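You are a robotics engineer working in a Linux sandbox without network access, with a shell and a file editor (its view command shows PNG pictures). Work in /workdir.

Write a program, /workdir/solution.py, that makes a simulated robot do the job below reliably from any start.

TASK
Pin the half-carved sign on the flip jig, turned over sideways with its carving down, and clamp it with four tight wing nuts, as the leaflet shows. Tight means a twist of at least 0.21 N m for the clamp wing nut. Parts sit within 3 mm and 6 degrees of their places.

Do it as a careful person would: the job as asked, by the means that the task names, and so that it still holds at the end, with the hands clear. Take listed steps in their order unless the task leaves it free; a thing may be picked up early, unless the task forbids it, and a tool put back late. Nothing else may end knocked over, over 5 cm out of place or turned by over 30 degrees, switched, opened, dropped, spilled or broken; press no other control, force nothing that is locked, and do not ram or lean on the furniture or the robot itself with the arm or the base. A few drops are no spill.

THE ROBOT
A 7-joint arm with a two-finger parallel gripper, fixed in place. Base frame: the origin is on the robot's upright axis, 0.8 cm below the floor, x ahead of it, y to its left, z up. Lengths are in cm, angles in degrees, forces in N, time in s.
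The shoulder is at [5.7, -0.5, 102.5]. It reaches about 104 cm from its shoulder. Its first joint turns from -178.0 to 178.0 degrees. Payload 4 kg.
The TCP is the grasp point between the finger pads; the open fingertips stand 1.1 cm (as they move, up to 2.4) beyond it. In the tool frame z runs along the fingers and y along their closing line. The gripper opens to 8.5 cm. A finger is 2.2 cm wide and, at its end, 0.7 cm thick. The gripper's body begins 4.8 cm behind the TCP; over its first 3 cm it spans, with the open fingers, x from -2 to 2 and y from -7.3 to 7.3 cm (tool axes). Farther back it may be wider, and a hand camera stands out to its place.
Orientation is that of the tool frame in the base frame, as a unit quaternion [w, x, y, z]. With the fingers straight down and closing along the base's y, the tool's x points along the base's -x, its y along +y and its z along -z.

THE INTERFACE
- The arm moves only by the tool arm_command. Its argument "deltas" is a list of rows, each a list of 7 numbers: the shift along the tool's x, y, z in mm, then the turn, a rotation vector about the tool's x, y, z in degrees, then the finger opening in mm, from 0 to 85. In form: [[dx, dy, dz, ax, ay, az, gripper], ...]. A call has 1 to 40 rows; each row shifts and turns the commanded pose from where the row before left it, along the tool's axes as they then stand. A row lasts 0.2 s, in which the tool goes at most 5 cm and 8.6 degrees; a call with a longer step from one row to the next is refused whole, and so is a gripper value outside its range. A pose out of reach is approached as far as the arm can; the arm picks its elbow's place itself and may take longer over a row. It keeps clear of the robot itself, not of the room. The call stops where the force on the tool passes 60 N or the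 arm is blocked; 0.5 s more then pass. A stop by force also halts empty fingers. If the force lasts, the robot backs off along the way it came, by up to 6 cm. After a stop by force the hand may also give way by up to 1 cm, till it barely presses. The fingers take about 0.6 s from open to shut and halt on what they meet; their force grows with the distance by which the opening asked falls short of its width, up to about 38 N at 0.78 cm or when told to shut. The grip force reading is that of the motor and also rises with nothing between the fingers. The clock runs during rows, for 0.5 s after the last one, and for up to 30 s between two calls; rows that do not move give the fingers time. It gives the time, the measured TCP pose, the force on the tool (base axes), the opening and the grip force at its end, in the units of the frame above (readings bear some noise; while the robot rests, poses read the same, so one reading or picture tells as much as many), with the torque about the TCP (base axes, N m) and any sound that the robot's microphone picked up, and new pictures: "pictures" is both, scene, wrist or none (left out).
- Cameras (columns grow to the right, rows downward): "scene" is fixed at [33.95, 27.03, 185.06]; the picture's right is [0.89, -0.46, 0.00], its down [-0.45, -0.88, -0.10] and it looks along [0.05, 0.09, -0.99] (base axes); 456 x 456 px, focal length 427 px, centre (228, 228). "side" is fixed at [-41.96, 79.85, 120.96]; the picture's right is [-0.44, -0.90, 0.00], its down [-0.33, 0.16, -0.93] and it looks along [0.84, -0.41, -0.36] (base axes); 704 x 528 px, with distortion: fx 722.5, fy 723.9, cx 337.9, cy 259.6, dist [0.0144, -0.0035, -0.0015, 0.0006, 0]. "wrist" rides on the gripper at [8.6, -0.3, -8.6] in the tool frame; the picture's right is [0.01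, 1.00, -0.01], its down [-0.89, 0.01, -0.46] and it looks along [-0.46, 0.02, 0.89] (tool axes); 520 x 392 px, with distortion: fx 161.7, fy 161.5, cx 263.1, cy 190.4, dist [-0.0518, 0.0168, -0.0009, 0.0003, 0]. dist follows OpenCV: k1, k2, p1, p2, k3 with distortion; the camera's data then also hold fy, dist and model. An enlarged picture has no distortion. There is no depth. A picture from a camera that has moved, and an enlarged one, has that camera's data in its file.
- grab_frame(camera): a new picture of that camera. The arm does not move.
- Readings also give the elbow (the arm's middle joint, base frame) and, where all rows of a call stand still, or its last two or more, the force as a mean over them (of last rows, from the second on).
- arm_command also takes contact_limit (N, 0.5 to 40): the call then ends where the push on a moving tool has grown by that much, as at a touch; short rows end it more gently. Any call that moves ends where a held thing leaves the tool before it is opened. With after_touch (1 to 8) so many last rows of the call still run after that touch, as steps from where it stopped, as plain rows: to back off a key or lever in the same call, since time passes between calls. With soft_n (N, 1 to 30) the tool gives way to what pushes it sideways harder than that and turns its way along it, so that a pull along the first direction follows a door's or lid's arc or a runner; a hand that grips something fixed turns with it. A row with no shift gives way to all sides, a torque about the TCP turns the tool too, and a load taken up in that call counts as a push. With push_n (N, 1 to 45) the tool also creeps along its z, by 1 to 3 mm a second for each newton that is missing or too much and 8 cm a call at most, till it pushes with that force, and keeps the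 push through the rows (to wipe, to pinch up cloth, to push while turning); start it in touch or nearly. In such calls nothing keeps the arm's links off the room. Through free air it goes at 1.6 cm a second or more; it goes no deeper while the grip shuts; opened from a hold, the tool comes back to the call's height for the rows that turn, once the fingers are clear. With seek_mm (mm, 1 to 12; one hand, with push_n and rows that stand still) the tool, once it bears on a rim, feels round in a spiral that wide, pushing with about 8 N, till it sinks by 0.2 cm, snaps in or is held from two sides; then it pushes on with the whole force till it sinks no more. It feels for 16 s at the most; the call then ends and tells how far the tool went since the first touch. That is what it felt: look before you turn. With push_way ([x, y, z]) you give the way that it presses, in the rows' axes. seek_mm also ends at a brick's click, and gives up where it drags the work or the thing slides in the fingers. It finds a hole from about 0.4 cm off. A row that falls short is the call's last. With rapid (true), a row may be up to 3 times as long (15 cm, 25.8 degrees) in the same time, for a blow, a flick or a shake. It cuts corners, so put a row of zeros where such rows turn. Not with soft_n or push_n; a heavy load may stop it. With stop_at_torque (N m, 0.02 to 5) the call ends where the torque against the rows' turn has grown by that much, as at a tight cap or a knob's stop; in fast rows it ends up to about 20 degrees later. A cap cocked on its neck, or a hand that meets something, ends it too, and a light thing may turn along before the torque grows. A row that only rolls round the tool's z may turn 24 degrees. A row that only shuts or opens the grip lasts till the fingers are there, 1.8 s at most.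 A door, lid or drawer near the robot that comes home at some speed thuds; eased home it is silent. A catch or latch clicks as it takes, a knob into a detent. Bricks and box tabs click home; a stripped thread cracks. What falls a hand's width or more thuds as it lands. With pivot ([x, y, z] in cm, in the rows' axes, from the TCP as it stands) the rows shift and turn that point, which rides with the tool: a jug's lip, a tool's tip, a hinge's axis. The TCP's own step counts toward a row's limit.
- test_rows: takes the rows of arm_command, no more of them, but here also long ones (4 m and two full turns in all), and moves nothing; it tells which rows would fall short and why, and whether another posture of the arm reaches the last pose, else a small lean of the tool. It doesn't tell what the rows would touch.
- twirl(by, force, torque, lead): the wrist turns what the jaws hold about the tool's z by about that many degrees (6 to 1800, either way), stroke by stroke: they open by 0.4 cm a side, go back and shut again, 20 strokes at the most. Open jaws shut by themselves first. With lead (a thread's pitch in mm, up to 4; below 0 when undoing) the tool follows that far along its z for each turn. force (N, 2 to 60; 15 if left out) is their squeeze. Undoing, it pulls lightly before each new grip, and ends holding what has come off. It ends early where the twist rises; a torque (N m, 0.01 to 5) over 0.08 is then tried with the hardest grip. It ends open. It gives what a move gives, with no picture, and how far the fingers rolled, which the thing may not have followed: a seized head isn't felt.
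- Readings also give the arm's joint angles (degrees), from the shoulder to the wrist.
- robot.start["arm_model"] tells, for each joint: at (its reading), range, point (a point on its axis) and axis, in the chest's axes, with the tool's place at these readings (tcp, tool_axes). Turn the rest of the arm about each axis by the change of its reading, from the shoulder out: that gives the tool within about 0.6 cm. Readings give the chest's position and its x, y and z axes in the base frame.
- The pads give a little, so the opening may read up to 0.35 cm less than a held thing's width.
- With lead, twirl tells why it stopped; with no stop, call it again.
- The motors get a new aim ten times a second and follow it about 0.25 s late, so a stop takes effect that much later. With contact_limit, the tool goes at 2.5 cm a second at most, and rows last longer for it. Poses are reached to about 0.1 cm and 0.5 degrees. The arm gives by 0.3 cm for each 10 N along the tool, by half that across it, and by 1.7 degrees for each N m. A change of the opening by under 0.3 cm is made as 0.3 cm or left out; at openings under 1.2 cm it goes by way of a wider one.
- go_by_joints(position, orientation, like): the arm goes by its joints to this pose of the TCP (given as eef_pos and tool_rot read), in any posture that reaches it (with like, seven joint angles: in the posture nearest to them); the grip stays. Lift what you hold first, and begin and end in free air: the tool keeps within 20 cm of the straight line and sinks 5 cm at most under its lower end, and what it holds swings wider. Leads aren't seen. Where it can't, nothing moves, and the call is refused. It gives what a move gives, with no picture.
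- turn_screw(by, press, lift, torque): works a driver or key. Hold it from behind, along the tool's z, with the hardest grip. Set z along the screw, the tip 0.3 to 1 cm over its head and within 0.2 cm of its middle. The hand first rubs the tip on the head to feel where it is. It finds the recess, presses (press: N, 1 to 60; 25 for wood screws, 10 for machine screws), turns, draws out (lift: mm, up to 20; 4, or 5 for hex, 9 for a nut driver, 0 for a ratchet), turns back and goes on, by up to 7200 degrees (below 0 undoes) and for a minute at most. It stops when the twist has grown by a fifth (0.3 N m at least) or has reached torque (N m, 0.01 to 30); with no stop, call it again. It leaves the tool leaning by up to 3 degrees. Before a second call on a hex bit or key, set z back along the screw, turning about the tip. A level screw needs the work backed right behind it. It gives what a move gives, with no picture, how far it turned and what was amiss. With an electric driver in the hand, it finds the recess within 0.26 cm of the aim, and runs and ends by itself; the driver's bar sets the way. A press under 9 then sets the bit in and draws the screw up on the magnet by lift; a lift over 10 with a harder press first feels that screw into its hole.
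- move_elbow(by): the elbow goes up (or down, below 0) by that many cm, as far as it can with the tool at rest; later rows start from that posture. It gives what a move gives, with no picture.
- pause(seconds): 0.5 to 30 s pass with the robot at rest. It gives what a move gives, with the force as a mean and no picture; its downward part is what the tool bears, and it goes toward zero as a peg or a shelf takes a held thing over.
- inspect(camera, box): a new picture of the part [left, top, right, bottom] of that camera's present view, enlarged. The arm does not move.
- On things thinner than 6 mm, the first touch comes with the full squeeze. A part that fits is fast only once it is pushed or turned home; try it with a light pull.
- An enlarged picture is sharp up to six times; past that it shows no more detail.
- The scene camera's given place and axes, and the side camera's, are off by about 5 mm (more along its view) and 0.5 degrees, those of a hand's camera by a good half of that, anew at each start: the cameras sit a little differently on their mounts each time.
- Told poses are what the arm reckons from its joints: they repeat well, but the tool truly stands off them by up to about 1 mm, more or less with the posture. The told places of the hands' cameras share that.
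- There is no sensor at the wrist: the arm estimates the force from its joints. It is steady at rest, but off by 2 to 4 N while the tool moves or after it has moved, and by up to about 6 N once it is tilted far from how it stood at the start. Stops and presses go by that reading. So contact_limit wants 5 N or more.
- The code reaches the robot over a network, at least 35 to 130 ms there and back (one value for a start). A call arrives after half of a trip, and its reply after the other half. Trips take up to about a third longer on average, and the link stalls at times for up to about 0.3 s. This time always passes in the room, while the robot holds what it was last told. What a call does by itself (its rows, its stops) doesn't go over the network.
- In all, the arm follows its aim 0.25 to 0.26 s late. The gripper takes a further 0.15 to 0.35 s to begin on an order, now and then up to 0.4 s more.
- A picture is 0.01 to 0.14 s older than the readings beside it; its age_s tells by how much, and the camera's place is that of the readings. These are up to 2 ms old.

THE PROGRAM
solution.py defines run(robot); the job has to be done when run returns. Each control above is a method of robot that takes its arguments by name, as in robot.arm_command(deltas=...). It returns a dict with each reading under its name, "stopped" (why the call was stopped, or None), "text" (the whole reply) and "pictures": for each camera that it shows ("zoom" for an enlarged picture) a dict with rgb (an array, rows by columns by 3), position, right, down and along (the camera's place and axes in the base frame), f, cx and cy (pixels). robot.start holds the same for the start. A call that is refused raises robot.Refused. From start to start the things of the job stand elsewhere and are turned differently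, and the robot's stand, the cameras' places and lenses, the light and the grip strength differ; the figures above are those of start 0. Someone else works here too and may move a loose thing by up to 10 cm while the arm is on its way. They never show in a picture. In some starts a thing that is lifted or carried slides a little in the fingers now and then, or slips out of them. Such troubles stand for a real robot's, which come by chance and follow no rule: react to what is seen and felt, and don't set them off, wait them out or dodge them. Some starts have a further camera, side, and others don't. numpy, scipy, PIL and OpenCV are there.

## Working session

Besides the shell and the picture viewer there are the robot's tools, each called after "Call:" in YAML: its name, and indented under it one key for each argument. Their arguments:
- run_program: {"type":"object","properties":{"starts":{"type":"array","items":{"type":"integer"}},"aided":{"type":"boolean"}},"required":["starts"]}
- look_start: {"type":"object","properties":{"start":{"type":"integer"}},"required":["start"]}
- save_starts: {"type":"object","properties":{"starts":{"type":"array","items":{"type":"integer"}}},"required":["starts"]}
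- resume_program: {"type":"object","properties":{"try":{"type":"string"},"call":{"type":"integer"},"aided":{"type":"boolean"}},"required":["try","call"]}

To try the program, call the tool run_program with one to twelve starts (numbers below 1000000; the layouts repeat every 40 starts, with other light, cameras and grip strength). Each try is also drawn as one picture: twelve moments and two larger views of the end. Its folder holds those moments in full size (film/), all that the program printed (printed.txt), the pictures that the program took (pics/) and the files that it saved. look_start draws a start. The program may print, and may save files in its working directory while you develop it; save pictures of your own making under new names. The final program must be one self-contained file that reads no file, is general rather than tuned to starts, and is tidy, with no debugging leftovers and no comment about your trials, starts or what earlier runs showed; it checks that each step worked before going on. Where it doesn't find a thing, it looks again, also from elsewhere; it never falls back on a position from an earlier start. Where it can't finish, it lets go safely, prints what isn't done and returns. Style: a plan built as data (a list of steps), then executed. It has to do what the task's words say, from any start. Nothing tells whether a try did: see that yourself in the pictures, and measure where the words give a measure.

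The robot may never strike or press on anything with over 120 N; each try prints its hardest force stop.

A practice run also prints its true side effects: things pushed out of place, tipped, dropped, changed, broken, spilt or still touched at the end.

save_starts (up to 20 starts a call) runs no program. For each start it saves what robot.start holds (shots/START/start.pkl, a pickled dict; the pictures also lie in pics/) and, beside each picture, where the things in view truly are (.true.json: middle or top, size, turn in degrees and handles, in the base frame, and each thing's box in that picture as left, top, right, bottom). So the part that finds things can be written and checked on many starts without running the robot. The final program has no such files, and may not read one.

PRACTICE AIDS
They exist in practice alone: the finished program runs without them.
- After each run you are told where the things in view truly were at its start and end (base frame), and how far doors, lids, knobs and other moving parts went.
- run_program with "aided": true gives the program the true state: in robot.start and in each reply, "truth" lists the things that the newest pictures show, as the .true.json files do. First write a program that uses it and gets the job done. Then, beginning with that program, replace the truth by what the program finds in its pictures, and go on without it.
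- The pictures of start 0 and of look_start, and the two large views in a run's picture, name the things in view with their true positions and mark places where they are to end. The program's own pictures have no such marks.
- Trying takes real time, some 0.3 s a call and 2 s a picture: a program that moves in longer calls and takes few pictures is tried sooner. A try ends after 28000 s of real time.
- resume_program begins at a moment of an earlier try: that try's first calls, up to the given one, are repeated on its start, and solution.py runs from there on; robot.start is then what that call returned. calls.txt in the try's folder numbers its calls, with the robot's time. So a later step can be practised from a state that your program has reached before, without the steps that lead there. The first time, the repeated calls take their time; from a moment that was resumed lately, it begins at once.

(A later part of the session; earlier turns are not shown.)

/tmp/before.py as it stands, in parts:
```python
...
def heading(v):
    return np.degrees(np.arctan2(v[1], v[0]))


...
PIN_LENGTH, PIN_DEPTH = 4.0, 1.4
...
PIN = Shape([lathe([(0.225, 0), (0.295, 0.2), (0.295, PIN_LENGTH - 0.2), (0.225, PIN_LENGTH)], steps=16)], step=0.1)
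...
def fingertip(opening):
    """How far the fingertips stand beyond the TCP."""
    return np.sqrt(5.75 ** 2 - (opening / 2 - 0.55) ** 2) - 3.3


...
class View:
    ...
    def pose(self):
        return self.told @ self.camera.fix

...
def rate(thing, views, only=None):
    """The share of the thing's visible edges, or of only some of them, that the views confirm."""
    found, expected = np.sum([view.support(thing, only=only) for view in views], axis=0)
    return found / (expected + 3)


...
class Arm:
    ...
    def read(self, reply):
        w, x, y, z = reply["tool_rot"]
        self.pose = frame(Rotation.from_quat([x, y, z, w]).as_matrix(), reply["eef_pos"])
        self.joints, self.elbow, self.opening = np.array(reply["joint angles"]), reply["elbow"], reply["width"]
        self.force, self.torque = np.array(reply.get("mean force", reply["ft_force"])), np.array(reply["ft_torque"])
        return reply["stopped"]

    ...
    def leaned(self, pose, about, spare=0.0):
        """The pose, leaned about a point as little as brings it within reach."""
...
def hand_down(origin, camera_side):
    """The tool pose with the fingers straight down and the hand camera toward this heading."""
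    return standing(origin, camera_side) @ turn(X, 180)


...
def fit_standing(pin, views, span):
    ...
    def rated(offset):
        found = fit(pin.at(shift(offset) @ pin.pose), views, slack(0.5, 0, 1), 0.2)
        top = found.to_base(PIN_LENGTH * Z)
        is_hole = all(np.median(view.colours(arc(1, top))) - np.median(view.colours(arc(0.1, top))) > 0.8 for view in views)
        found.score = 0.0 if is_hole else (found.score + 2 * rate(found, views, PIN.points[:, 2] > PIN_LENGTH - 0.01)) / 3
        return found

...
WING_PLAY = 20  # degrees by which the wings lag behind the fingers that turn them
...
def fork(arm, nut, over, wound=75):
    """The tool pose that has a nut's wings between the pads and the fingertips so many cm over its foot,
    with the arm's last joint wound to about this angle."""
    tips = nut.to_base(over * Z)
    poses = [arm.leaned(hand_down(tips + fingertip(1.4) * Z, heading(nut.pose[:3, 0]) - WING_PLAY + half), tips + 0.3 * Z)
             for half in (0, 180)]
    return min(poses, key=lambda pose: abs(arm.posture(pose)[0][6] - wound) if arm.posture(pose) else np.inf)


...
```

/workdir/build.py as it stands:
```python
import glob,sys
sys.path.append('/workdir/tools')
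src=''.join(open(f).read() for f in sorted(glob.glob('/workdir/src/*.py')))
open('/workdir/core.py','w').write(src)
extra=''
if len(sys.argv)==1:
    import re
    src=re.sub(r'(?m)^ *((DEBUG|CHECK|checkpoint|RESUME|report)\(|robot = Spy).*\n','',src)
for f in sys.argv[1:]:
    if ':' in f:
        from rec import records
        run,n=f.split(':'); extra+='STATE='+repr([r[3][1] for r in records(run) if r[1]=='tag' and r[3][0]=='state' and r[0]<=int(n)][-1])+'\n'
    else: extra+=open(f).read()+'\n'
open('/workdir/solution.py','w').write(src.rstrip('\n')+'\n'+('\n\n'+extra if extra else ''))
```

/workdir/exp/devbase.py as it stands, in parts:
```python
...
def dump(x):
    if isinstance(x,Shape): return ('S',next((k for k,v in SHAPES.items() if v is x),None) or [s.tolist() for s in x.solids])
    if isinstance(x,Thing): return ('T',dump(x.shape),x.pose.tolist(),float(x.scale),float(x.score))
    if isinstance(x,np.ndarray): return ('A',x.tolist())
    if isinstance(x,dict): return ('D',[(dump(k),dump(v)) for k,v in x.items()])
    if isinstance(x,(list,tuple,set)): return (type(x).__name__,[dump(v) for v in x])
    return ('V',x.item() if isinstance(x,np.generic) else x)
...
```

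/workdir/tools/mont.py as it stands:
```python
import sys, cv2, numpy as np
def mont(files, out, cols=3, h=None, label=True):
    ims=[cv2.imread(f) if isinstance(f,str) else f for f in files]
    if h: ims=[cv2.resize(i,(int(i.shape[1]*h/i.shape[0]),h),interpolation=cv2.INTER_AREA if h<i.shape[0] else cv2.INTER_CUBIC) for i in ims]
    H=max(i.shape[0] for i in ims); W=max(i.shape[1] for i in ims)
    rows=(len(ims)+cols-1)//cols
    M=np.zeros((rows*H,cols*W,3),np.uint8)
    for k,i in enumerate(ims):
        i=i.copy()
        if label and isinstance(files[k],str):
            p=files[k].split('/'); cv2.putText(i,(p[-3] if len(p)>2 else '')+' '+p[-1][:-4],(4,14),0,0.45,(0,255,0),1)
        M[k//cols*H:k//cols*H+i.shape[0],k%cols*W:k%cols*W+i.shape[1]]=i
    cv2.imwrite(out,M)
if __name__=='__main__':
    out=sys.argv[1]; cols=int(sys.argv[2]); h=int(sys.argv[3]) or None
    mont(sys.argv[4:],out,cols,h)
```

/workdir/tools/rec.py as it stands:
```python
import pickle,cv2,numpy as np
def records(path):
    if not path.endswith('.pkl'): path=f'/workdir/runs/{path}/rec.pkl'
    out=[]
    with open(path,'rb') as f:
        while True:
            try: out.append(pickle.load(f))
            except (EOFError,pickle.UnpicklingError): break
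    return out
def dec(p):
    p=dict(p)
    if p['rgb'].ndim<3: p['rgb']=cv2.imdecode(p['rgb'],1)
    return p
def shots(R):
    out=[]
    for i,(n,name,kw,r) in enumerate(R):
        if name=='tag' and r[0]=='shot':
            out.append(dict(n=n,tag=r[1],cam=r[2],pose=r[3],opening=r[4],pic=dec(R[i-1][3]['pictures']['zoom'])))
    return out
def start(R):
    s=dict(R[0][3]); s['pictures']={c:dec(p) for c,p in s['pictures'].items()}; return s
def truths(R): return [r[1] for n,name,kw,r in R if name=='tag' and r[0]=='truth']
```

Call:
run_program:
  starts: [200,205]

```text
start 200: the program ran to its end; ended at 1094 s after 611 calls; force stops 0; side effects: none; picture: runs/039_start200/film.png
truly, at the start (base frame, cm): flip jig middle [41.7, 48.5, 79.1], turned -49.0 degrees; half-carved sign middle [27.2, 75.4, 81.0], turned -62.0 degrees; dowel pin middle [48.6, 24.8, 77.4], turned 136.0 degrees; dowel pin middle [53.9, 17.1, 77.4], turned 160.0 degrees; toe clamp middle [47.7, 21.1, 77.6], turned -114.0 degrees; toe clamp middle [70.7, 23.8, 77.6], turned 114.0 degrees; toe clamp middle [77.5, 35.2, 75.8], turned -74.0 degrees; toe clamp middle [67.3, 27.9, 77.6], turned 82.0 degrees; clamp wing nut middle [53.4, 31.6, 77.2], turned 57.0 degrees; clamp wing nut middle [59.8, 28.9, 77.2], turned 58.0 degrees; clamp wing nut middle [61.0, 8.9, 75.5], turned -123.0 degrees; clamp wing nut middle [57.1, 22.5, 77.2], turned -155.0 degrees; clamp board middle [60.1, 27.2, 75.7], turned -55.0 degrees
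truly, at the end (base frame, cm): flip jig middle [41.7, 48.4, 79.1], turned -49.0 degrees; half-carved sign middle [41.7, 48.4, 81.2], turned 131.0 degrees; dowel pin middle [36.5, 44.0, 81.2], turned 157.0 degrees; dowel pin middle [46.8, 53.0, 81.2], turned -161.0 degrees; toe clamp middle [52.1, 52.3, 81.6], turned -49.0 degrees; toe clamp middle [46.9, 58.2, 81.6], turned -49.0 degrees; toe clamp middle [36.5, 38.6, 81.6], turned 131.0 degrees; toe clamp middle [31.2, 44.5, 81.6], turned 131.0 degrees; clamp wing nut middle [52.1, 52.3, 83.3], turned 74.0 degrees; clamp wing nut middle [31.3, 44.6, 83.3], turned 78.0 degrees; clamp wing nut middle [46.9, 58.2, 83.3], turned -118.0 degrees; clamp wing nut middle [36.5, 38.7, 83.3], turned -102.0 degrees; clamp board middle [60.1, 27.2, 75.7], turned -55.0 degrees; batten board middle [27.5, 73.8, 77.6], turned -44.0 degrees; leaflet middle [69.2, 67.2, 88.1], turned -47.0 degrees
The sign is pinned and clamped.

start 205: the program ran to its end; ended at 1238 s after 776 calls; force stops 0; side effects: none; picture: runs/039_start205/film.png
truly, at the start (base frame, cm): flip jig middle [35.7, 40.3, 77.6], turned -50.0 degrees; half-carved sign middle [13.4, 59.7, 79.9], turned 117.0 degrees; dowel pin middle [39.6, 18.4, 75.8], turned 38.0 degrees; dowel pin middle [44.9, 10.4, 75.8], turned 34.0 degrees; toe clamp middle [52.2, 30.0, 76.0], turned -160.0 degrees; toe clamp middle [58.6, 23.3, 76.0], turned -1.0 degrees; toe clamp middle [66.0, 36.0, 74.2], turned 130.0 degrees; toe clamp middle [58.0, 13.4, 76.0], turned -28.0 degrees; clamp wing nut middle [40.4, 14.0, 75.6], turned 128.0 degrees; clamp wing nut middle [47.3, 17.1, 75.6], turned 87.0 degrees; clamp wing nut middle [51.8, 6.1,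 73.8], turned 58.0 degrees; clamp wing nut middle [45.4, 6.3, 75.6], turned 162.0 degrees; clamp board middle [51.6, 20.5, 74.0], turned -57.0 degrees; leaflet middle [57.4, 62.5, 86.4], turned -60.0 degrees
truly, at the end (base frame, cm): flip jig middle [35.9, 40.3, 77.6], turned -49.0 degrees; half-carved sign middle [35.9, 40.3, 79.7], turned 131.0 degrees; dowel pin middle [30.6, 35.7, 79.7], turned 63.0 degrees; dowel pin middle [41.2, 44.8, 79.7], turned 70.0 degrees; toe clamp middle [25.1, 36.3, 80.1], turned 131.0 degrees; toe clamp middle [41.3, 50.2, 80.1], turned -49.0 degrees; toe clamp middle [30.4, 30.2, 80.1], turned 133.0 degrees; toe clamp middle [46.7, 44.2, 80.1], turned -50.0 degrees; clamp wing nut middle [41.4, 50.2, 81.8], turned 70.0 degrees; clamp wing nut middle [46.6, 44.1, 81.8], turned 76.0 degrees; clamp wing nut middle [30.5, 30.3, 81.8], turned 74.0 degrees; clamp wing nut middle [25.2, 36.4, 81.8], turned 80.0 degrees; clamp board middle [51.6, 20.5, 74.0], turned -57.0 degrees; batten board middle [15.1, 60.7, 76.2], turned -47.0 degrees; leaflet middle [57.4, 62.5, 86.4], turned -60.0 degrees
put on clamp 2: the hand doesn't hold the part
The sign is pinned and clamped.
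```

View /workdir/runs/039_start205/film.png

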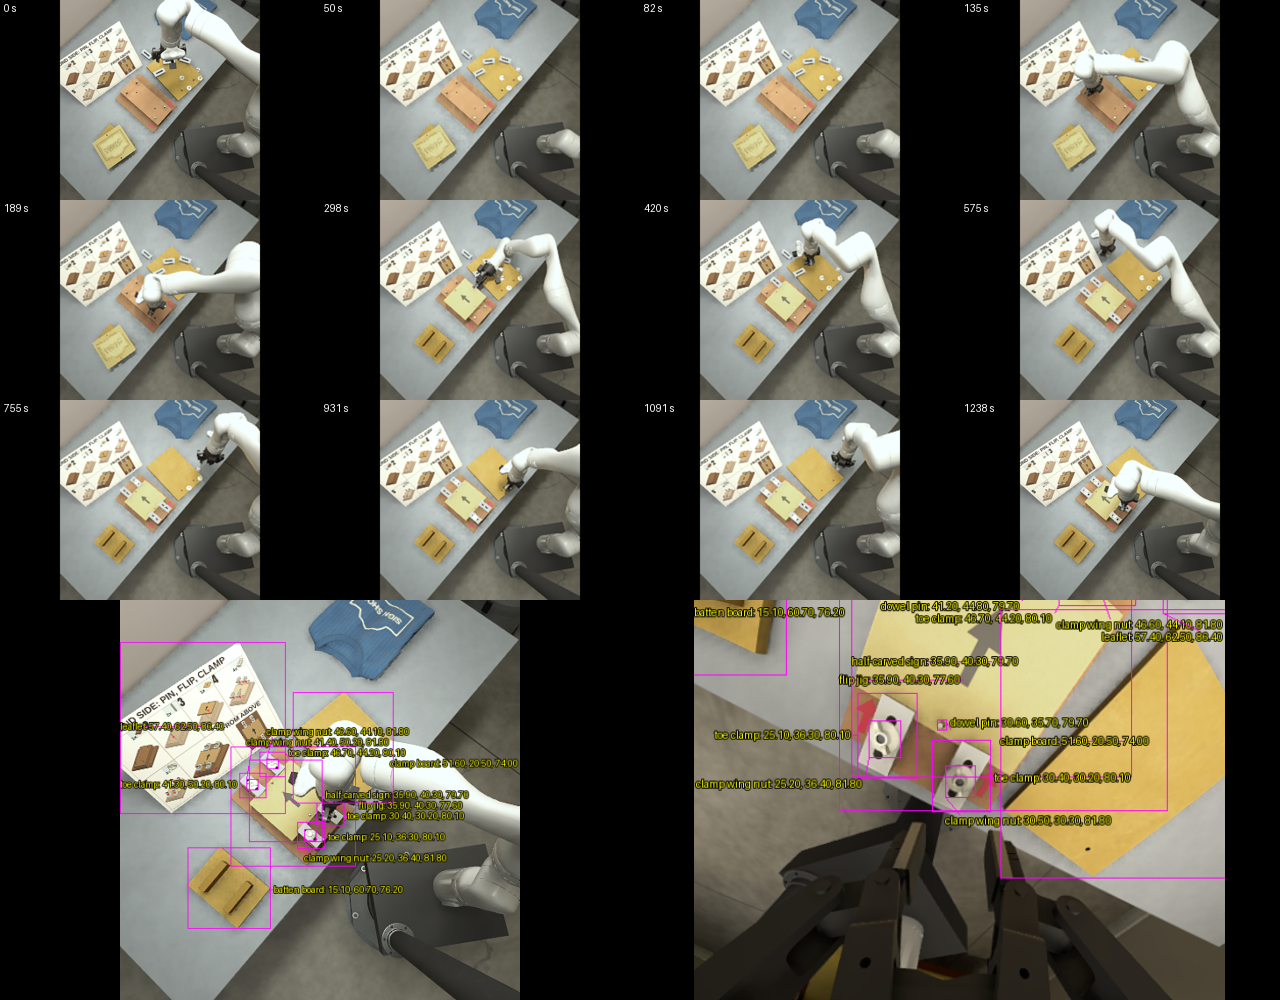

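```bash
cd /workdir && cat tools/final.py; ls runs/039_start205 runs/039_start205/film; ls view | head -40
```

```text
import sys,re,glob,numpy as np
for d in sys.argv[1:]:
    L=[l for l in open(d+'/log.txt') if '# TRUE' in l]
    out={}
    for l in L:
        m=re.search(r'TRUE (\w+) \[(.*?)\] (-?\d+) (\S+)(.*)',l)
        out.setdefault(m[1],[]).append((np.array(m[2].split(),float),int(m[3]),float(m[4]),m[5]))
    s=d.split('/')[-1]
    for k,v in out.items():
        if k=='clamp':
            s+=' | clamps '+' '.join(f"({abs(p[0])-3.8:+.2f},{abs(p[1])-10:+.2f},{(a+90)%180-90:+d})" for p,a,t,_ in v)
        if k=='nut': s+=' | nut z '+' '.join(f"{p[2]:.2f}" for p,a,t,_ in v)
        if k=='pin': s+=' | pin z '+' '.join(f"{p[2]:.2f}" for p,a,t,_ in v)
        if k=='sign': s+=' | sign '+' '.join(f"{p} {a} {t}" for p,a,t,_ in v)
    print(s)
runs/039_start205:
calls.txt
film
film.png
pics
printed.txt
solution.py

runs/039_start205/film:
00_0s.png
01_50s.png
02_82s.png
03_135s.png
04_189s.png
05_298s.png
06_420s.png
07_575s.png
08_755s.png
09_931s.png
10_1091s.png
11_1238s.png
a.png
b.png
m.png
```

```bash
cd /workdir && cat runs/039_start205/printed.txt; head -c 1500 runs/039_start205/calls.txt; echo; cat tools/calls.sh; awk '{print}' runs/039_start205/calls.txt | sed -n 235,330p | cut -c1-200
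```

```text
put on clamp 2: the hand doesn't hold the part
The sign is pinned and clamped.
1 1.0 s arm_command
2 8.8 s go_by_joints
3 9.7 s arm_command
4 9.8 s inspect
5 10.7 s inspect
6 11.7 s inspect
7 13.1 s arm_command
8 18.3 s go_by_joints
9 19.2 s arm_command
10 19.3 s inspect
11 20.3 s inspect
12 23.0 s arm_command
13 23.1 s inspect
14 25.6 s arm_command
15 25.7 s inspect
16 25.7 s inspect
17 26.5 s arm_command
18 29.2 s arm_command
19 29.3 s inspect
20 38.8 s arm_command
21 39.9 s arm_command
22 44.5 s go_by_joints
23 45.5 s arm_command
24 45.5 s inspect
25 45.8 s inspect
26 47.0 s arm_command
27 47.0 s inspect
28 48.0 s arm_command
29 48.0 s inspect
30 48.4 s inspect
31 50.4 s arm_command
32 50.4 s inspect
33 50.5 s inspect
34 51.9 s inspect
35 52.0 s inspect
36 52.2 s inspect
37 53.4 s inspect
38 53.6 s inspect
39 53.8 s inspect
40 54.0 s inspect
41 54.2 s inspect
42 54.4 s inspect
43 55.0 s inspect
44 55.5 s inspect
45 56.1 s inspect
46 56.7 s inspect
47 57.2 s inspect
48 57.9 s inspect
49 58.4 s inspect
50 58.6 s inspect
51 58.9 s inspect
52 59.1 s inspect
53 59.4 s inspect
54 60.2 s inspect
55 61.0 s inspect
56 61.7 s inspect
57 62.2 s inspect
58 63.0 s inspect
59 63.7 s inspect
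60 64.4 s inspect
61 65.0 s inspect
62 65.7 s inspect
63 66.4 s inspect
64 67.1 s inspect
65 67.9 s inspect
66 68.7 s inspect
67 69.3 s inspect
68 69.9 s inspect
69 70.5 s inspect
70 71.2 s inspect
71 72.0 s inspect
72 72.6 s inspect
73 73.4 s inspect
74 74.1 s inspect
75 74.9 s inspect
76 75.7 s inspect
77 76.6 s inspect
78 77.2 s inspect
79 77.9 s inspect
80 78.7 s inspect
81
awk -v a=$2 -v b=$3 '{n=substr($1,2)+0; if(n>=a&&n<=b)print}' runs/$1/log.txt | sed "s/  */ /g; s/ q \[[^]]*\]//; s/t=\([0-9]*\)[0-9./]*/t\1/; s/ \. / /; s/[,']//g; s/{stops so far[^}]*}//; s/contact_limit: /cl/; s/ push_way: \[[^]]*\]//; s/stopped in row/!/" | cut -c1-${4:-150}
235 314.9 s arm_command
236 315.6 s arm_command
237 315.7 s inspect
238 315.8 s inspect
239 316.7 s arm_command
240 317.5 s arm_command
241 318.2 s arm_command
242 324.2 s arm_command
243 326.4 s arm_command
244 328.1 s arm_command
245 329.9 s arm_command
246 335.0 s arm_command
247 343.6 s arm_command
248 344.7 s arm_command
249 344.7 s inspect
250 346.4 s arm_command
251 349.6 s go_by_joints
252 350.6 s arm_command
253 351.5 s arm_command
254 355.3 s arm_command
255 357.1 s arm_command
256 358.8 s arm_command
257 360.6 s arm_command
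258 362.3 s arm_command
259 364.1 s arm_command
260 365.8 s arm_command
261 367.6 s arm_command
262 368.5 s arm_command
263 370.2 s arm_command
264 371.2 s arm_command
265 374.0 s arm_command
266 375.3 s arm_command
267 375.3 s inspect
268 378.5 s arm_command
269 378.5 s inspect
270 380.2 s arm_command
271 380.9 s arm_command
272 381.0 s inspect
273 383.0 s arm_command
274 384.1 s arm_command
275 385.7 s arm_command
276 387.2 s arm_command
277 388.6 s arm_command
278 391.4 s arm_command
279 392.3 s arm_command
280 392.4 s inspect
281 392.5 s inspect
282 393.8 s arm_command
283 394.8 s arm_command
284 398.4 s arm_command
285 399.1 s arm_command
286 400.5 s arm_command
287 401.8 s arm_command
288 402.6 s arm_command
289 402.6 s inspect
290 402.7 s inspect
291 404.7 s arm_command
292 405.5 s arm_command
293 407.9 s arm_command
294 409.0 s arm_command
295 409.1 s inspect
296 412.2 s arm_command
297 412.3 s inspect
298 413.9 s arm_command
299 414.7 s arm_command
300 414.8 s inspect
301 416.7 s arm_command
302 417.7 s arm_command
303 419.8 s arm_command
304 421.3 s arm_command
305 422.8 s arm_command
306 426.9 s arm_command
307 427.6 s arm_command
308 429.0 s arm_command
309 430.9 s arm_command
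310 431.9 s arm_command
311 432.9 s arm_command
312 434.1 s arm_command
313 442.4 s go_by_joints
314 443.3 s arm_command
315 443.4 s inspect
316 443.8 s inspect
317 444.8 s arm_command
318 444.9 s inspect
319 445.1 s inspect
320 446.0 s arm_command
321 446.0 s inspect
322 446.2 s inspect
323 446.4 s inspect
324 447.8 s inspect
325 448.0 s inspect
326 449.6 s inspect
327 449.8 s inspect
328 450.0 s inspect
329 450.3 s inspect
330 451.0 s inspect
```

```bash
cd /workdir && cp solution.py /tmp/before.py && python3 - <<'EOF'
import glob
edits=[('        found.score = 0.0 if is_hole else (found.score + 2 * rate(found, views, PIN.points[:, 2] > PIN_LENGTH - 0.01)) / 3',
'        found.score = (0.0 if is_hole else\n                       (found.score + 2 * rate(found, views, PIN.points[:, 2] > PIN_LENGTH - 0.01)) / 3)'),
('    poses = [arm.leaned(hand_down(tips + fingertip(1.4) * Z, heading(nut.pose[:3, 0]) - WING_PLAY + half), tips + 0.3 * Z)\n             for half in (0, 180)]',
'    poses = [arm.leaned(hand_down(tips + fingertip(1.4) * Z, heading(nut.pose[:3, 0]) - WING_PLAY + half),\n                        tips + 0.3 * Z) for half in (0, 180)]')]
for a, b in edits:
    hits = [f for f in glob.glob('src/*.py') if a in open(f).read()]
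    if len(hits) != 1:
        print("MISS", len(hits), a[:80]); continue
    s = open(hits[0]).read(); open(hits[0], 'w').write(s.replace(a, b))
EOF
python3 build.py && python3 - <<'EOF'
import ast
print(ast.dump(ast.parse(open('/tmp/before.py').read())) == ast.dump(ast.parse(open('/workdir/solution.py').read())))
EOF
awk 'length>120' solution.py | wc -l
```

```text
True
0
```

```bash
cd /workdir && cat tools/show.py; ls runs/039_start205/pics | grep png | sed -n 85,125p | tr '\n' ' '
```

```text
import sys; sys.path.append('/workdir/tools')
from rec import records,dec
from mont import mont
import cv2
ims=[]
for a in sys.argv[3:]:
    run,ns=a.split(':'); R={r[0]:r for r in records(run) if r[1]=='inspect'}
    for n in ns.split(','):
        n=max(k for k in R if k<=int(n)); im=dec(R[n][3]['pictures']['zoom'])['rgb'][:,:,::-1].copy(); cv2.putText(im,f'{run[9:]}:{n}',(4,20),0,.7,(0,255,0),2); ims.append(im)
mont(ims,'/workdir/view/m.png',int(sys.argv[1]),int(sys.argv[2]))
161_zoom.png 164_zoom.png 173_zoom.png 175_zoom.png 204_zoom.png 207_zoom.png 211_zoom.png 212_zoom.png 221_zoom.png 222_zoom.png 228_zoom.png 229_zoom.png 234_zoom.png 235_zoom.png 240_zoom.png 241_zoom.png 245_zoom.png 246_zoom.png 251_zoom.png 252_zoom.png 257_zoom.png 258_zoom.png 270_zoom.png 271_zoom.png 283_zoom.png 303_zoom.png 305_zoom.png 308_zoom.png 316_zoom.png 317_zoom.png 326_zoom.png 327_zoom.png 332_zoom.png 334_zoom.png 337_zoom.png 354_zoom.png 355_zoom.png 357_zoom.png 358_zoom.png 360_zoom.png 361_zoom.png 
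```

```bash
cd /workdir && cat > tools/showf.py <<'EOF'
import sys,glob; sys.path.append('/workdir/tools')
from mont import mont
import cv2
ims=[]
for a in sys.argv[3:]:
    run,ns=a.split(':')
    calls=[(int(l.split()[0]),l.split()[1]) for l in open(f'/workdir/runs/{run}/calls.txt') if 'inspect' in l]
    pics=sorted(glob.glob(f'/workdir/runs/{run}/pics/*_zoom.png'),key=lambda p:int(p.split('/')[-1].split('_')[0]))
    print(run,len(calls),len(pics))
    for n in ns.split(','):
        k=max(i for i,c in enumerate(calls) if c[0]<=int(n))
        im=cv2.imread(pics[k]); cv2.putText(im,f'{run[9:]}:{calls[k][0]} t{calls[k][1]}',(4,20),0,.7,(0,255,0),2); ims.append(im)
mont(ims,'/workdir/view/m.png',int(sys.argv[1]),int(sys.argv[2]))
EOF
python3 tools/showf.py 4 260 039_start205:295,297,300,315,316,318,319,321
```

```text
039_start205 235 235
```

View /workdir/view/m.png

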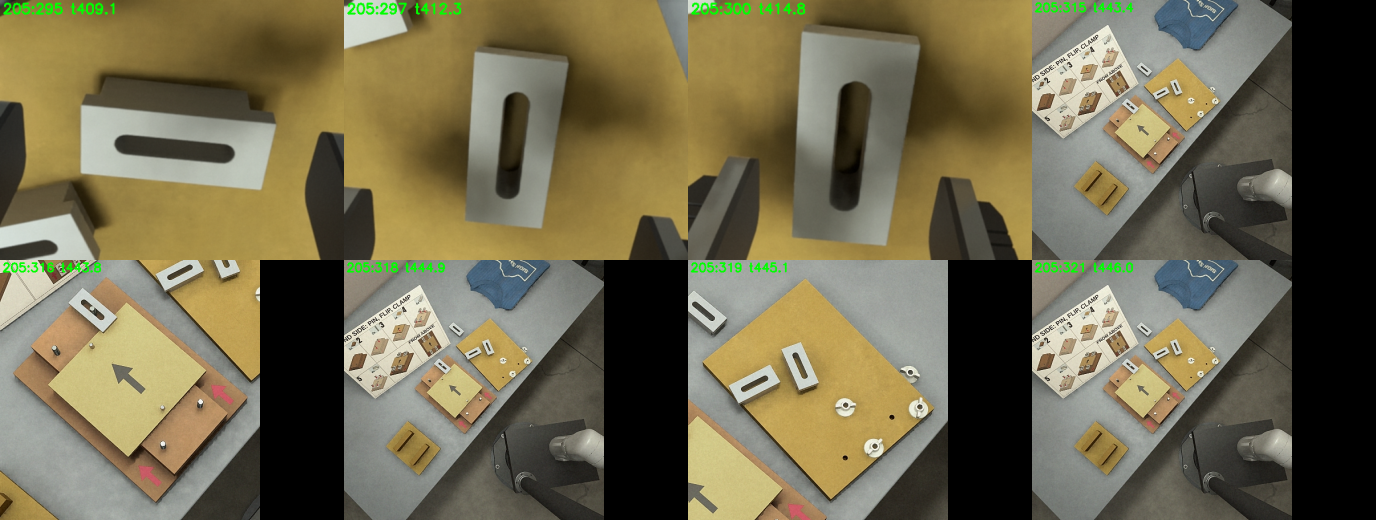

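Call:
run_program:
  starts: [30,31,32,33,34,35,36,37,38,39]

```text
start 30: the program ran to its end; ended at 1190 s after 646 calls; force stops 0; side effects: none; picture: runs/040_start30/film.png
truly, at the start (base frame, cm): flip jig middle [32.2, 49.3, 77.1], turned 155.0 degrees; half-carved sign middle [5.8, 61.8, 79.6], turned 124.0 degrees; dowel pin middle [45.3, 28.0, 75.5], turned -62.0 degrees; dowel pin middle [53.4, 25.1, 75.5], turned -151.0 degrees; toe clamp middle [47.8, 41.8, 75.7], turned -166.0 degrees; toe clamp middle [55.6, 37.0, 75.7], turned -10.0 degrees; toe clamp middle [71.3, 49.6, 74.0], turned 104.0 degrees; toe clamp middle [67.7, 37.8, 74.0], turned 157.0 degrees; clamp wing nut middle [42.6, 29.5, 75.3], turned -123.0 degrees; clamp wing nut middle [49.1, 32.9, 75.3], turned 149.0 degrees; clamp wing nut middle [58.0, 26.6, 75.3], turned -149.0 degrees; clamp wing nut middle [65.5, 24.5, 73.7], turned -21.0 degrees; clamp board middle [52.7, 36.0, 73.9], turned -20.0 degrees
truly, at the end (base frame, cm): flip jig middle [32.2, 49.3, 77.1], turned 155.0 degrees; half-carved sign middle [32.3, 49.3, 79.0], turned -25.0 degrees; dowel pin middle [34.9, 55.0, 79.0], turned -35.0 degrees; dowel pin middle [29.6, 43.6, 79.0], turned -127.0 degrees; toe clamp middle [31.5, 39.1, 79.4], turned 155.0 degrees; toe clamp middle [24.9, 42.2, 79.4], turned 155.0 degrees; toe clamp middle [33.0, 59.5, 79.4], turned -25.0 degrees; toe clamp middle [39.6, 56.6, 79.4], turned -25.0 degrees; clamp wing nut middle [33.0, 59.5, 80.9], turned 116.0 degrees; clamp wing nut middle [25.0, 42.2, 80.9], turned -64.0 degrees; clamp wing nut middle [39.5, 56.5, 80.9], turned 118.0 degrees; clamp wing nut middle [31.5, 39.2, 80.9], turned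 116.0 degrees; leaflet middle [51.6, 71.1, 86.4], turned -24.0 degrees; batten board middle [6.8, 60.8, 76.1], turned -61.0 degrees; clamp board middle [52.7, 36.0, 73.9], turned -20.0 degrees
The sign is pinned and clamped.

start 31: the program ran to its end; ended at 2945 s after 3232 calls; force stops 0; side effects: none; picture: runs/040_start31/film.png
truly, at the start (base frame, cm): flip jig middle [46.9, 41.9, 78.8], turned -39.0 degrees; half-carved sign middle [28.5, 60.7, 80.4], turned -4.0 degrees; dowel pin middle [53.7, 17.7, 77.0], turned -93.0 degrees; dowel pin middle [61.1, 11.5, 77.0], turned 6.0 degrees; toe clamp middle [66.0, 32.5, 77.2], turned -174.0 degrees; toe clamp middle [72.0, 7.3, 75.4], turned 52.0 degrees; toe clamp middle [74.3, 38.0, 75.4], turned 45.0 degrees; toe clamp middle [64.6, 19.9, 77.2], turned 175.0 degrees; clamp wing nut middle [60.7, 25.5, 76.8], turned -34.0 degrees; clamp wing nut middle [57.3, 16.8, 76.8], turned -37.0 degrees; clamp wing nut middle [80.2, 22.0, 75.0], turned -132.0 degrees; clamp wing nut middle [70.6, 23.4, 76.8], turned -128.0 degrees
truly, at the end (base frame, cm): flip jig middle [47.0, 41.9, 78.8], turned -39.0 degrees; half-carved sign middle [46.9, 41.9, 81.0], turned 141.0 degrees; dowel pin middle [42.5, 36.4, 81.0], turned -61.0 degrees; dowel pin middle [51.4, 47.4, 81.0], turned 36.0 degrees; toe clamp middle [56.8, 47.7, 81.4], turned -39.0 degrees; toe clamp middle [50.5, 52.8, 81.4], turned -39.0 degrees; toe clamp middle [43.4, 31.0, 81.4], turned 141.0 degrees; toe clamp middle [37.0, 36.0, 81.4], turned 141.0 degrees; clamp wing nut middle [37.1, 36.1, 83.1], turned 122.0 degrees; clamp wing nut middle [56.8, 47.7, 83.1], turned 127.0 degrees; clamp wing nut middle [80.2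, 22.0, 75.0], turned -132.0 degrees; clamp wing nut middle [50.5, 52.8, 83.1], turned 123.0 degrees; clamp board middle [64.6, 23.2, 75.3], turned -40.0 degrees
screw down nut 2: a part is no longer where it was measured
screw down nut 4: a part is not where it was seen
screw down nut 4: a part is not where it was seen
screw down nut 4: a part is not where it was seen
screw down nut 4: a part is not to be seen
screw down nut 4: a part is not where it was seen
screw down nut 4: a part is not where it was seen
screw down nut 4: a part is not to be seen
screw down nut 4: a part is not to be seen
screw down nut 4: a part is not where it was seen
Not done: screw down nut 4

start 32: the program ran to its end; ended at 1156 s after 629 calls; force stops 0; side effects: none; picture: runs/040_start32/film.png
truly, at the start (base frame, cm): flip jig middle [29.4, 42.2, 78.7], turned -53.0 degrees; half-carved sign middle [15.2, 62.3, 81.0], turned -42.0 degrees; dowel pin middle [37.3, 18.2, 77.1], turned 123.0 degrees; dowel pin middle [42.7, 11.6, 77.1], turned 36.0 degrees; toe clamp middle [43.2, 22.6, 77.2], turned 8.0 degrees; toe clamp middle [58.2, 11.0, 75.6], turned 140.0 degrees; toe clamp middle [66.9, 26.9, 75.6], turned 8.0 degrees; toe clamp middle [52.5, 18.3, 77.2], turned 130.0 degrees; clamp wing nut middle [49.1, 29.2, 76.9], turned 53.0 degrees; clamp wing nut middle [31.8, 24.6, 75.3], turned 42.0 degrees; clamp wing nut middle [43.7, 8.1, 76.9], turned 146.0 degrees; clamp wing nut middle [64.4, 17.2, 75.3], turned -14.0 degrees; batten board middle [14.6, 64.2, 77.6], turned -59.0 degrees
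truly, at the end (base frame, cm): flip jig middle [29.4, 42.2, 78.7], turned -53.0 degrees; half-carved sign middle [29.4, 42.2, 80.6], turned 127.0 degrees; dowel pin middle [34.5, 46.0, 80.6], turned 147.0 degrees; dowel pin middle [24.4, 38.4, 80.6], turned 79.0 degrees; toe clamp middle [23.9, 33.7, 81.0], turned 127.0 degrees; toe clamp middle [19.6, 39.4, 81.0], turned 127.0 degrees; toe clamp middle [34.9, 50.8, 81.0], turned -54.0 degrees; toe clamp middle [39.3, 45.1, 81.0], turned -53.0 degrees; clamp wing nut middle [19.6, 39.4, 82.5], turned -84.0 degrees; clamp wing nut middle [24.0, 33.6, 82.5], turned 96.0 degrees; clamp wing nut middle [39.2, 45.0, 82.5], turned -97.0 degrees; clamp wing nut middle [34.9, 50.8, 82.5], turned 93.0 degrees; clamp board middle [47.8, 21.2, 75.5], turned -51.0 degrees; batten board middle [14.6, 63.8, 77.6], turned -59.0 degrees; leaflet middle [52.9, 56.6, 88.0], turned -45.0 degrees
screw down nut 4: the arm fell short of a pose
The sign is pinned and clamped.

start 33: the program ran to its end; ended at 564 s after 503 calls; force stops 0; side effects: none; picture: runs/040_start33/film.png
truly, at the start (base frame, cm): flip jig middle [35.6, 53.7, 78.8], turned 149.0 degrees; half-carved sign middle [8.4, 67.2, 80.6], turned 159.0 degrees; dowel pin middle [51.0, 26.2, 77.0], turned 86.0 degrees; dowel pin middle [60.3, 23.5, 77.0], turned -169.0 degrees; toe clamp middle [52.5, 41.6, 77.2], turned -123.0 degrees; toe clamp middle [66.1, 28.7, 77.2], turned 167.0 degrees; toe clamp middle [57.7, 44.8, 77.2], turned 57.0 degrees; toe clamp middle [61.6, 32.9, 77.2], turned 145.0 degrees; clamp wing nut middle [47.6, 26.9, 76.8], turned -26.0 degrees; clamp wing nut middle [50.3, 36.5, 76.8], turned -71.0 degrees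; clamp wing nut middle [74.7, 40.5, 75.0], turned 152.0 degrees; clamp wing nut middle [63.6, 24.1, 76.8], turned 94.0 degrees; clamp board middle [58.8, 35.8, 75.2], turned -16.0 degrees
truly, at the end (base frame, cm): flip jig middle [35.3, 53.2, 78.8], turned 148.0 degrees; half-carved sign middle [8.4, 67.2, 80.6], turned 159.0 degrees; dowel pin middle [51.0, 26.2, 77.0], turned 86.0 degrees; dowel pin middle [31.5, 47.2, 81.0], turned -139.0 degrees; toe clamp middle [52.5, 41.6, 77.2], turned -123.0 degrees; toe clamp middle [66.1, 28.7, 77.2], turned 167.0 degrees; toe clamp middle [57.7, 44.8, 77.2], turned 57.0 degrees; toe clamp middle [61.6, 32.9, 77.2], turned 145.0 degrees; clamp wing nut middle [47.6, 26.9, 76.8], turned -26.0 degrees; clamp wing nut middle [50.3, 36.5, 76.8], turned -71.0 degrees; clamp wing nut middle [74.7, 40.5, 75.0], turned 152.0 degrees; clamp wing nut middle [63.6, 24.1, 76.8], turned 94.0 degrees; clamp board middle [58.8, 35.8, 75.2], turned -16.0 degrees
put in pin 2: there is no room for a close look
put in pin 2: there is no room for a close look
put in pin 2: a part is not where it was seen
put in pin 2: a part is not where it was seen
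put in pin 2: a part is not where it was seen
put in pin 2: the fingers met something on their way to a part
put in pin 2: the arm fell short of a pose
put in pin 2: a part is not where it was seen
put in pin 2: the arm fell short of a pose
Not done: put in pin 2, turn the sign over onto the pins, put on clamp 1, put on clamp 2, put on clamp 3, put on clamp 4, screw down nut 1, screw down nut 2, screw down nut 3, screw down nut 4

start 34: the program ran to its end; ended at 1389 s after 732 calls; force stops 0; side effects: none; picture: runs/040_start34/film.png
truly, at the start (base frame, cm): flip jig middle [33.9, 38.9, 79.0], turned -45.0 degrees; half-carved sign middle [19.6, 63.8, 80.7], turned 54.0 degrees; dowel pin middle [38.6, 17.3, 77.2], turned -33.0 degrees; dowel pin middle [43.9, 9.3, 77.2], turned 162.0 degrees; toe clamp middle [49.6, 29.4, 77.4], turned -75.0 degrees; toe clamp middle [55.1, 18.5, 77.4], turned -141.0 degrees; toe clamp middle [58.1, 29.1, 77.4], turned 31.0 degrees; toe clamp middle [62.0, 20.1, 77.4], turned -177.0 degrees; clamp wing nut middle [39.8, 23.6, 77.1], turned 152.0 degrees; clamp wing nut middle [48.7, 20.9, 77.1], turned -166.0 degrees; clamp wing nut middle [44.2, 6.2, 77.1], turned -98.0 degrees; clamp wing nut middle [56.1, 7.8, 75.2], turned 59.0 degrees; batten board middle [18.0, 63.1, 77.3], turned -57.0 degrees
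truly, at the end (base frame, cm): flip jig middle [33.9, 38.9, 79.0], turned -45.0 degrees; half-carved sign middle [33.9, 39.0, 81.2], turned 135.0 degrees; dowel pin middle [38.9, 43.9, 81.2], turned -7.0 degrees; dowel pin middle [29.0, 34.0, 81.2], turned -101.0 degrees; toe clamp middle [44.4, 43.6, 81.6], turned -45.0 degrees; toe clamp middle [38.6, 49.4, 81.6], turned -45.0 degrees; toe clamp middle [29.2, 28.6, 81.6], turned 135.0 degrees; toe clamp middle [23.4, 34.2, 81.6], turned 135.0 degrees; clamp wing nut middle [44.4, 43.6, 83.3], turned 144.0 degrees; clamp wing nut middle [38.6, 49.3, 83.3], turned 153.0 degrees; clamp wing nut middle [23.5, 34.3, 83.3], turned -23.0 degrees; clamp wing nut middle [29.2, 28.5, 83.3], turned 145.0 degrees; clamp board middle [50.6, 19.5, 75.5], turned -57.0 degrees; batten board middle [18.0, 63.1, 77.3], turned -57.0 degrees; leaflet middle [58.8, 56.1, 87.8], turned -42.0 degrees
screw down nut 2: a part is no longer where it was measured
The sign is pinned and clamped.

start 35: the program ran to its end; ended at 1279 s after 706 calls; force stops 0; side effects: none; picture: runs/040_start35/film.png
truly, at the start (base frame, cm): flip jig middle [53.3, 32.7, 77.9], turned -137.0 degrees; half-carved sign middle [31.8, 48.0, 79.8], turned -68.0 degrees; dowel pin middle [56.7, 4.1, 76.3], turned -55.0 degrees; dowel pin middle [62.2, -2.6, 76.3], turned 147.0 degrees; toe clamp middle [68.1, 10.2, 76.5], turned -152.0 degrees; toe clamp middle [77.6, 3.7, 76.5], turned 113.0 degrees; toe clamp middle [74.9, 22.6, 75.6], turned 134.0 degrees; toe clamp middle [63.0, -6.6, 76.5], turned 172.0 degrees; clamp wing nut middle [50.9, 4.7, 75.1], turned 132.0 degrees; clamp wing nut middle [63.4, 8.9, 76.2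], turned 63.0 degrees; clamp wing nut middle [77.0, 10.2, 76.2], turned 98.0 degrees; clamp wing nut middle [71.5, 5.3, 76.2], turned 141.0 degrees; batten board middle [30.5, 49.1, 76.6], turned -21.0 degrees
truly, at the end (base frame, cm): flip jig middle [53.3, 32.6, 77.9], turned -137.0 degrees; half-carved sign middle [53.3, 32.6, 79.9], turned 43.0 degrees; dowel pin middle [57.7, 28.0, 79.9], turned -29.0 degrees; dowel pin middle [48.9, 37.3, 79.9], turned -118.0 degrees; toe clamp middle [57.2, 23.0, 80.2], turned -136.0 degrees; toe clamp middle [44.0, 37.2, 80.2], turned 43.0 degrees; toe clamp middle [62.6, 28.1, 80.2], turned -137.0 degrees; toe clamp middle [49.4, 42.2, 80.2], turned 43.0 degrees; clamp wing nut middle [44.0, 37.1, 81.8], turned 29.0 degrees; clamp wing nut middle [57.2, 23.1, 81.8], turned -171.0 degrees; clamp wing nut middle [62.6, 28.1, 81.8], turned -169.0 degrees; clamp wing nut middle [49.3, 42.2, 81.8], turned -151.0 degrees; batten board middle [30.5, 49.1, 76.6], turned -21.0 degrees; leaflet middle [73.9, 47.9, 87.2], turned -51.0 degrees; clamp board middle [67.3, 7.3, 74.7], turned -50.0 degrees
The sign is pinned and clamped.

start 36: the program ran to its end; ended at 1371 s after 762 calls; force stops 0; side effects: none; picture: runs/040_start36/film.png
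truly, at the start (base frame, cm): flip jig middle [40.4, 39.2, 77.5], turned 152.0 degrees; half-carved sign middle [19.3, 51.2, 79.8], turned -40.0 degrees; dowel pin middle [52.3, 17.0, 75.9], turned 146.0 degrees; dowel pin middle [59.0, 11.7, 75.9], turned -46.0 degrees; toe clamp middle [59.5, 33.3, 76.0], turned 49.0 degrees; toe clamp middle [69.7, 6.5, 74.4], turned 106.0 degrees; toe clamp middle [70.7, 29.1, 76.0], turned 38.0 degrees; toe clamp middle [79.6, 24.5, 74.4], turned -27.0 degrees; clamp wing nut middle [53.4, 22.7, 75.7], turned 115.0 degrees; clamp wing nut middle [60.5, 26.9, 75.7], turned 161.0 degrees; clamp wing nut middle [73.0, 12.1, 74.1], turned -121.0 degrees; clamp wing nut middle [66.6, 18.0, 75.7], turned 150.0 degrees; batten board middle [19.4, 52.9, 76.3], turned -39.0 degrees
truly, at the end (base frame, cm): flip jig middle [39.6, 39.0, 77.5], turned 150.0 degrees; half-carved sign middle [39.6, 39.0, 79.4], turned -30.0 degrees; dowel pin middle [36.5, 33.5, 79.4], turned -176.0 degrees; dowel pin middle [42.8, 44.5, 79.4], turned -55.0 degrees; toe clamp middle [31.7, 32.5, 79.8], turned 150.0 degrees; toe clamp middle [47.6, 45.5, 79.8], turned -30.0 degrees; toe clamp middle [38.0, 28.8, 79.8], turned 150.0 degrees; toe clamp middle [41.3, 49.1, 79.8], turned -30.0 degrees; clamp wing nut middle [31.7, 32.5, 81.3], turned -87.0 degrees; clamp wing nut middle [41.3, 49.1, 81.3], turned -70.0 degrees; clamp wing nut middle [47.6, 45.5, 81.3], turned 95.0 degrees; clamp wing nut middle [38.0, 28.9, 81.3], turned -85.0 degrees; batten board middle [19.4, 52.9, 76.3], turned -39.0 degrees; leaflet middle [71.8, 54.0, 86.7], turned -43.0 degrees; clamp board middle [61.9, 22.2, 74.3], turned -38.0 degrees
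put in pin 2: the hand doesn't hold the part
The sign is pinned and clamped.

start 37: the program ran to its end; ended at 1330 s after 764 calls; force stops 0; side effects: none; picture: runs/040_start37/film.png
truly, at the start (base frame, cm): flip jig middle [26.4, 51.9, 78.9], turned -31.0 degrees; half-carved sign middle [13.4, 71.2, 80.9], turned -26.0 degrees; dowel pin middle [37.1, 31.8, 77.2], turned -23.0 degrees; dowel pin middle [45.4, 27.3, 77.2], turned -165.0 degrees; toe clamp middle [40.2, 44.6, 77.4], turned 138.0 degrees; toe clamp middle [50.3, 29.0, 77.4], turned 12.0 degrees; toe clamp middle [60.7, 55.0, 75.6], turned -95.0 degrees; toe clamp middle [62.0, 33.5, 75.6], turned -115.0 degrees; clamp wing nut middle [37.9, 36.4, 77.0], turned 138.0 degrees; clamp wing nut middle [41.8, 40.0, 77.0], turned -150.0 degrees; clamp wing nut middle [56.4, 43.2, 77.0], turned 9.0 degrees; clamp wing nut middle [55.4, 24.9, 75.3], turned -135.0 degrees; clamp board middle [46.5, 39.1, 75.5], turned -29.0 degrees
truly, at the end (base frame, cm): flip jig middle [26.3, 51.7, 78.9], turned -30.0 degrees; half-carved sign middle [26.2, 51.7, 81.1], turned 150.0 degrees; dowel pin middle [22.8, 45.8, 81.1], turned 2.0 degrees; dowel pin middle [29.7, 57.6, 81.1], turned -121.0 degrees; toe clamp middle [34.9, 58.6, 81.4], turned -30.0 degrees; toe clamp middle [28.2, 62.7, 81.4], turned -30.0 degrees; toe clamp middle [24.4, 40.7, 81.4], turned 149.0 degrees; toe clamp middle [17.6, 44.6, 81.4], turned 149.0 degrees; clamp wing nut middle [17.6, 44.7, 83.1], turned 124.0 degrees; clamp wing nut middle [28.1, 62.7, 83.1], turned 133.0 degrees; clamp wing nut middle [35.0, 58.7, 83.1], turned -68.0 degrees; clamp wing nut middle [24.4, 40.7, 83.1], turned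 -49.0 degrees; clamp board middle [46.5, 39.1, 75.5], turned -29.0 degrees; batten board middle [11.3, 71.9, 77.4], turned -58.0 degrees; leaflet middle [42.7, 77.4, 87.9], turned -33.0 degrees
put on clamp 3: a part is no longer where it was measured
The sign is pinned and clamped.

start 38: the program ran to its end; ended at 1329 s after 675 calls; force stops 0; side effects: none; picture: runs/040_start38/film.png
truly, at the start (base frame, cm): flip jig middle [29.8, 42.4, 77.8], turned -28.0 degrees; half-carved sign middle [6.0, 62.2, 79.8], turned -44.0 degrees; dowel pin middle [39.9, 22.1, 76.1], turned -120.0 degrees; dowel pin middle [46.8, 16.1, 76.1], turned 64.0 degrees; toe clamp middle [46.3, 36.1, 76.3], turned 168.0 degrees; toe clamp middle [54.7, 25.3, 76.3], turned 13.0 degrees; toe clamp middle [56.1, 38.2, 76.3], turned 82.0 degrees; toe clamp middle [60.6, 15.0, 74.5], turned 145.0 degrees; clamp wing nut middle [41.3, 31.9, 75.9], turned 15.0 degrees; clamp wing nut middle [33.4, 20.9, 74.2], turned -112.0 degrees; clamp wing nut middle [67.0, 26.5, 74.2], turned 63.0 degrees; clamp wing nut middle [52.3, 8.7, 74.2], turned -125.0 degrees; batten board middle [8.4, 61.6, 76.4], turned -39.0 degrees
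truly, at the end (base frame, cm): flip jig middle [29.7, 42.4, 77.8], turned -29.0 degrees; half-carved sign middle [29.7, 42.4, 79.8], turned 151.0 degrees; dowel pin middle [26.5, 36.6, 79.8], turned -96.0 degrees; dowel pin middle [33.0, 48.3, 79.8], turned 103.0 degrees; toe clamp middle [38.0, 49.6, 80.2], turned -29.0 degrees; toe clamp middle [28.2, 31.6, 80.2], turned 152.0 degrees; toe clamp middle [31.2, 53.3, 80.2], turned -29.0 degrees; toe clamp middle [21.4, 35.2, 80.2], turned 152.0 degrees; clamp wing nut middle [28.2, 31.6, 81.9], turned 19.0 degrees; clamp wing nut middle [31.2, 53.2, 81.9], turned 19.0 degrees; clamp wing nut middle [21.4, 35.4, 81.9], turned -164.0 degrees; clamp wing nut middle [38.0, 49.5, 81.9], turned 20.0 degrees; clamp board middle [50.4, 27.2, 74.4], turned -41.0 degrees; leaflet middle [56.3, 57.9, 86.8], turned -42.0 degrees; batten board middle [8.4, 61.6, 76.4], turned -39.0 degrees
The sign is pinned and clamped.

start 39: the program ran to its end; ended at 1366 s after 720 calls; force stops 0; side effects: none; picture: runs/040_start39/film.png
truly, at the start (base frame, cm): flip jig middle [31.1, 54.0, 78.0], turned -36.0 degrees; half-carved sign middle [7.0, 65.5, 79.7], turned 40.0 degrees; dowel pin middle [42.8, 30.0, 76.2], turned 146.0 degrees; dowel pin middle [51.4, 25.9, 76.2], turned -33.0 degrees; toe clamp middle [37.8, 32.9, 76.4], turned 74.0 degrees; toe clamp middle [57.8, 35.5, 76.4], turned -41.0 degrees; toe clamp middle [68.5, 48.1, 75.7], turned 117.0 degrees; toe clamp middle [58.0, 44.8, 76.4], turned 16.0 degrees; clamp wing nut middle [47.5, 41.8, 76.1], turned 45.0 degrees; clamp wing nut middle [46.9, 46.5, 76.1], turned -31.0 degrees; clamp wing nut middle [48.9, 29.5, 76.1],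 turned 156.0 degrees; clamp wing nut middle [57.2, 26.5, 76.1], turned -86.0 degrees; clamp board middle [51.9, 38.0, 74.5], turned -25.0 degrees; batten board middle [9.3, 64.1, 76.3], turned -23.0 degrees
truly, at the end (base frame, cm): flip jig middle [31.1, 54.0, 78.0], turned -36.0 degrees; half-carved sign middle [31.2, 54.0, 80.2], turned 144.0 degrees; dowel pin middle [27.0, 48.3, 80.2], turned -135.0 degrees; dowel pin middle [35.3, 59.7, 80.2], turned -16.0 degrees; toe clamp middle [28.2, 42.9, 80.6], turned 144.0 degrees; toe clamp middle [40.7, 60.2, 80.6], turned -36.0 degrees; toe clamp middle [34.1, 65.1, 80.6], turned -36.0 degrees; toe clamp middle [21.6, 47.7, 80.6], turned 144.0 degrees; clamp wing nut middle [28.2, 43.0, 82.3], turned -21.0 degrees; clamp wing nut middle [40.7, 60.2, 82.3], turned -126.0 degrees; clamp wing nut middle [21.6, 47.7, 82.3], turned 160.0 degrees; clamp wing nut middle [34.1, 65.0, 82.3], turned -23.0 degrees; clamp board middle [51.9, 38.0, 74.5], turned -25.0 degrees; batten board middle [9.3, 64.1, 76.3], turned -23.0 degrees
The sign is pinned and clamped.
```

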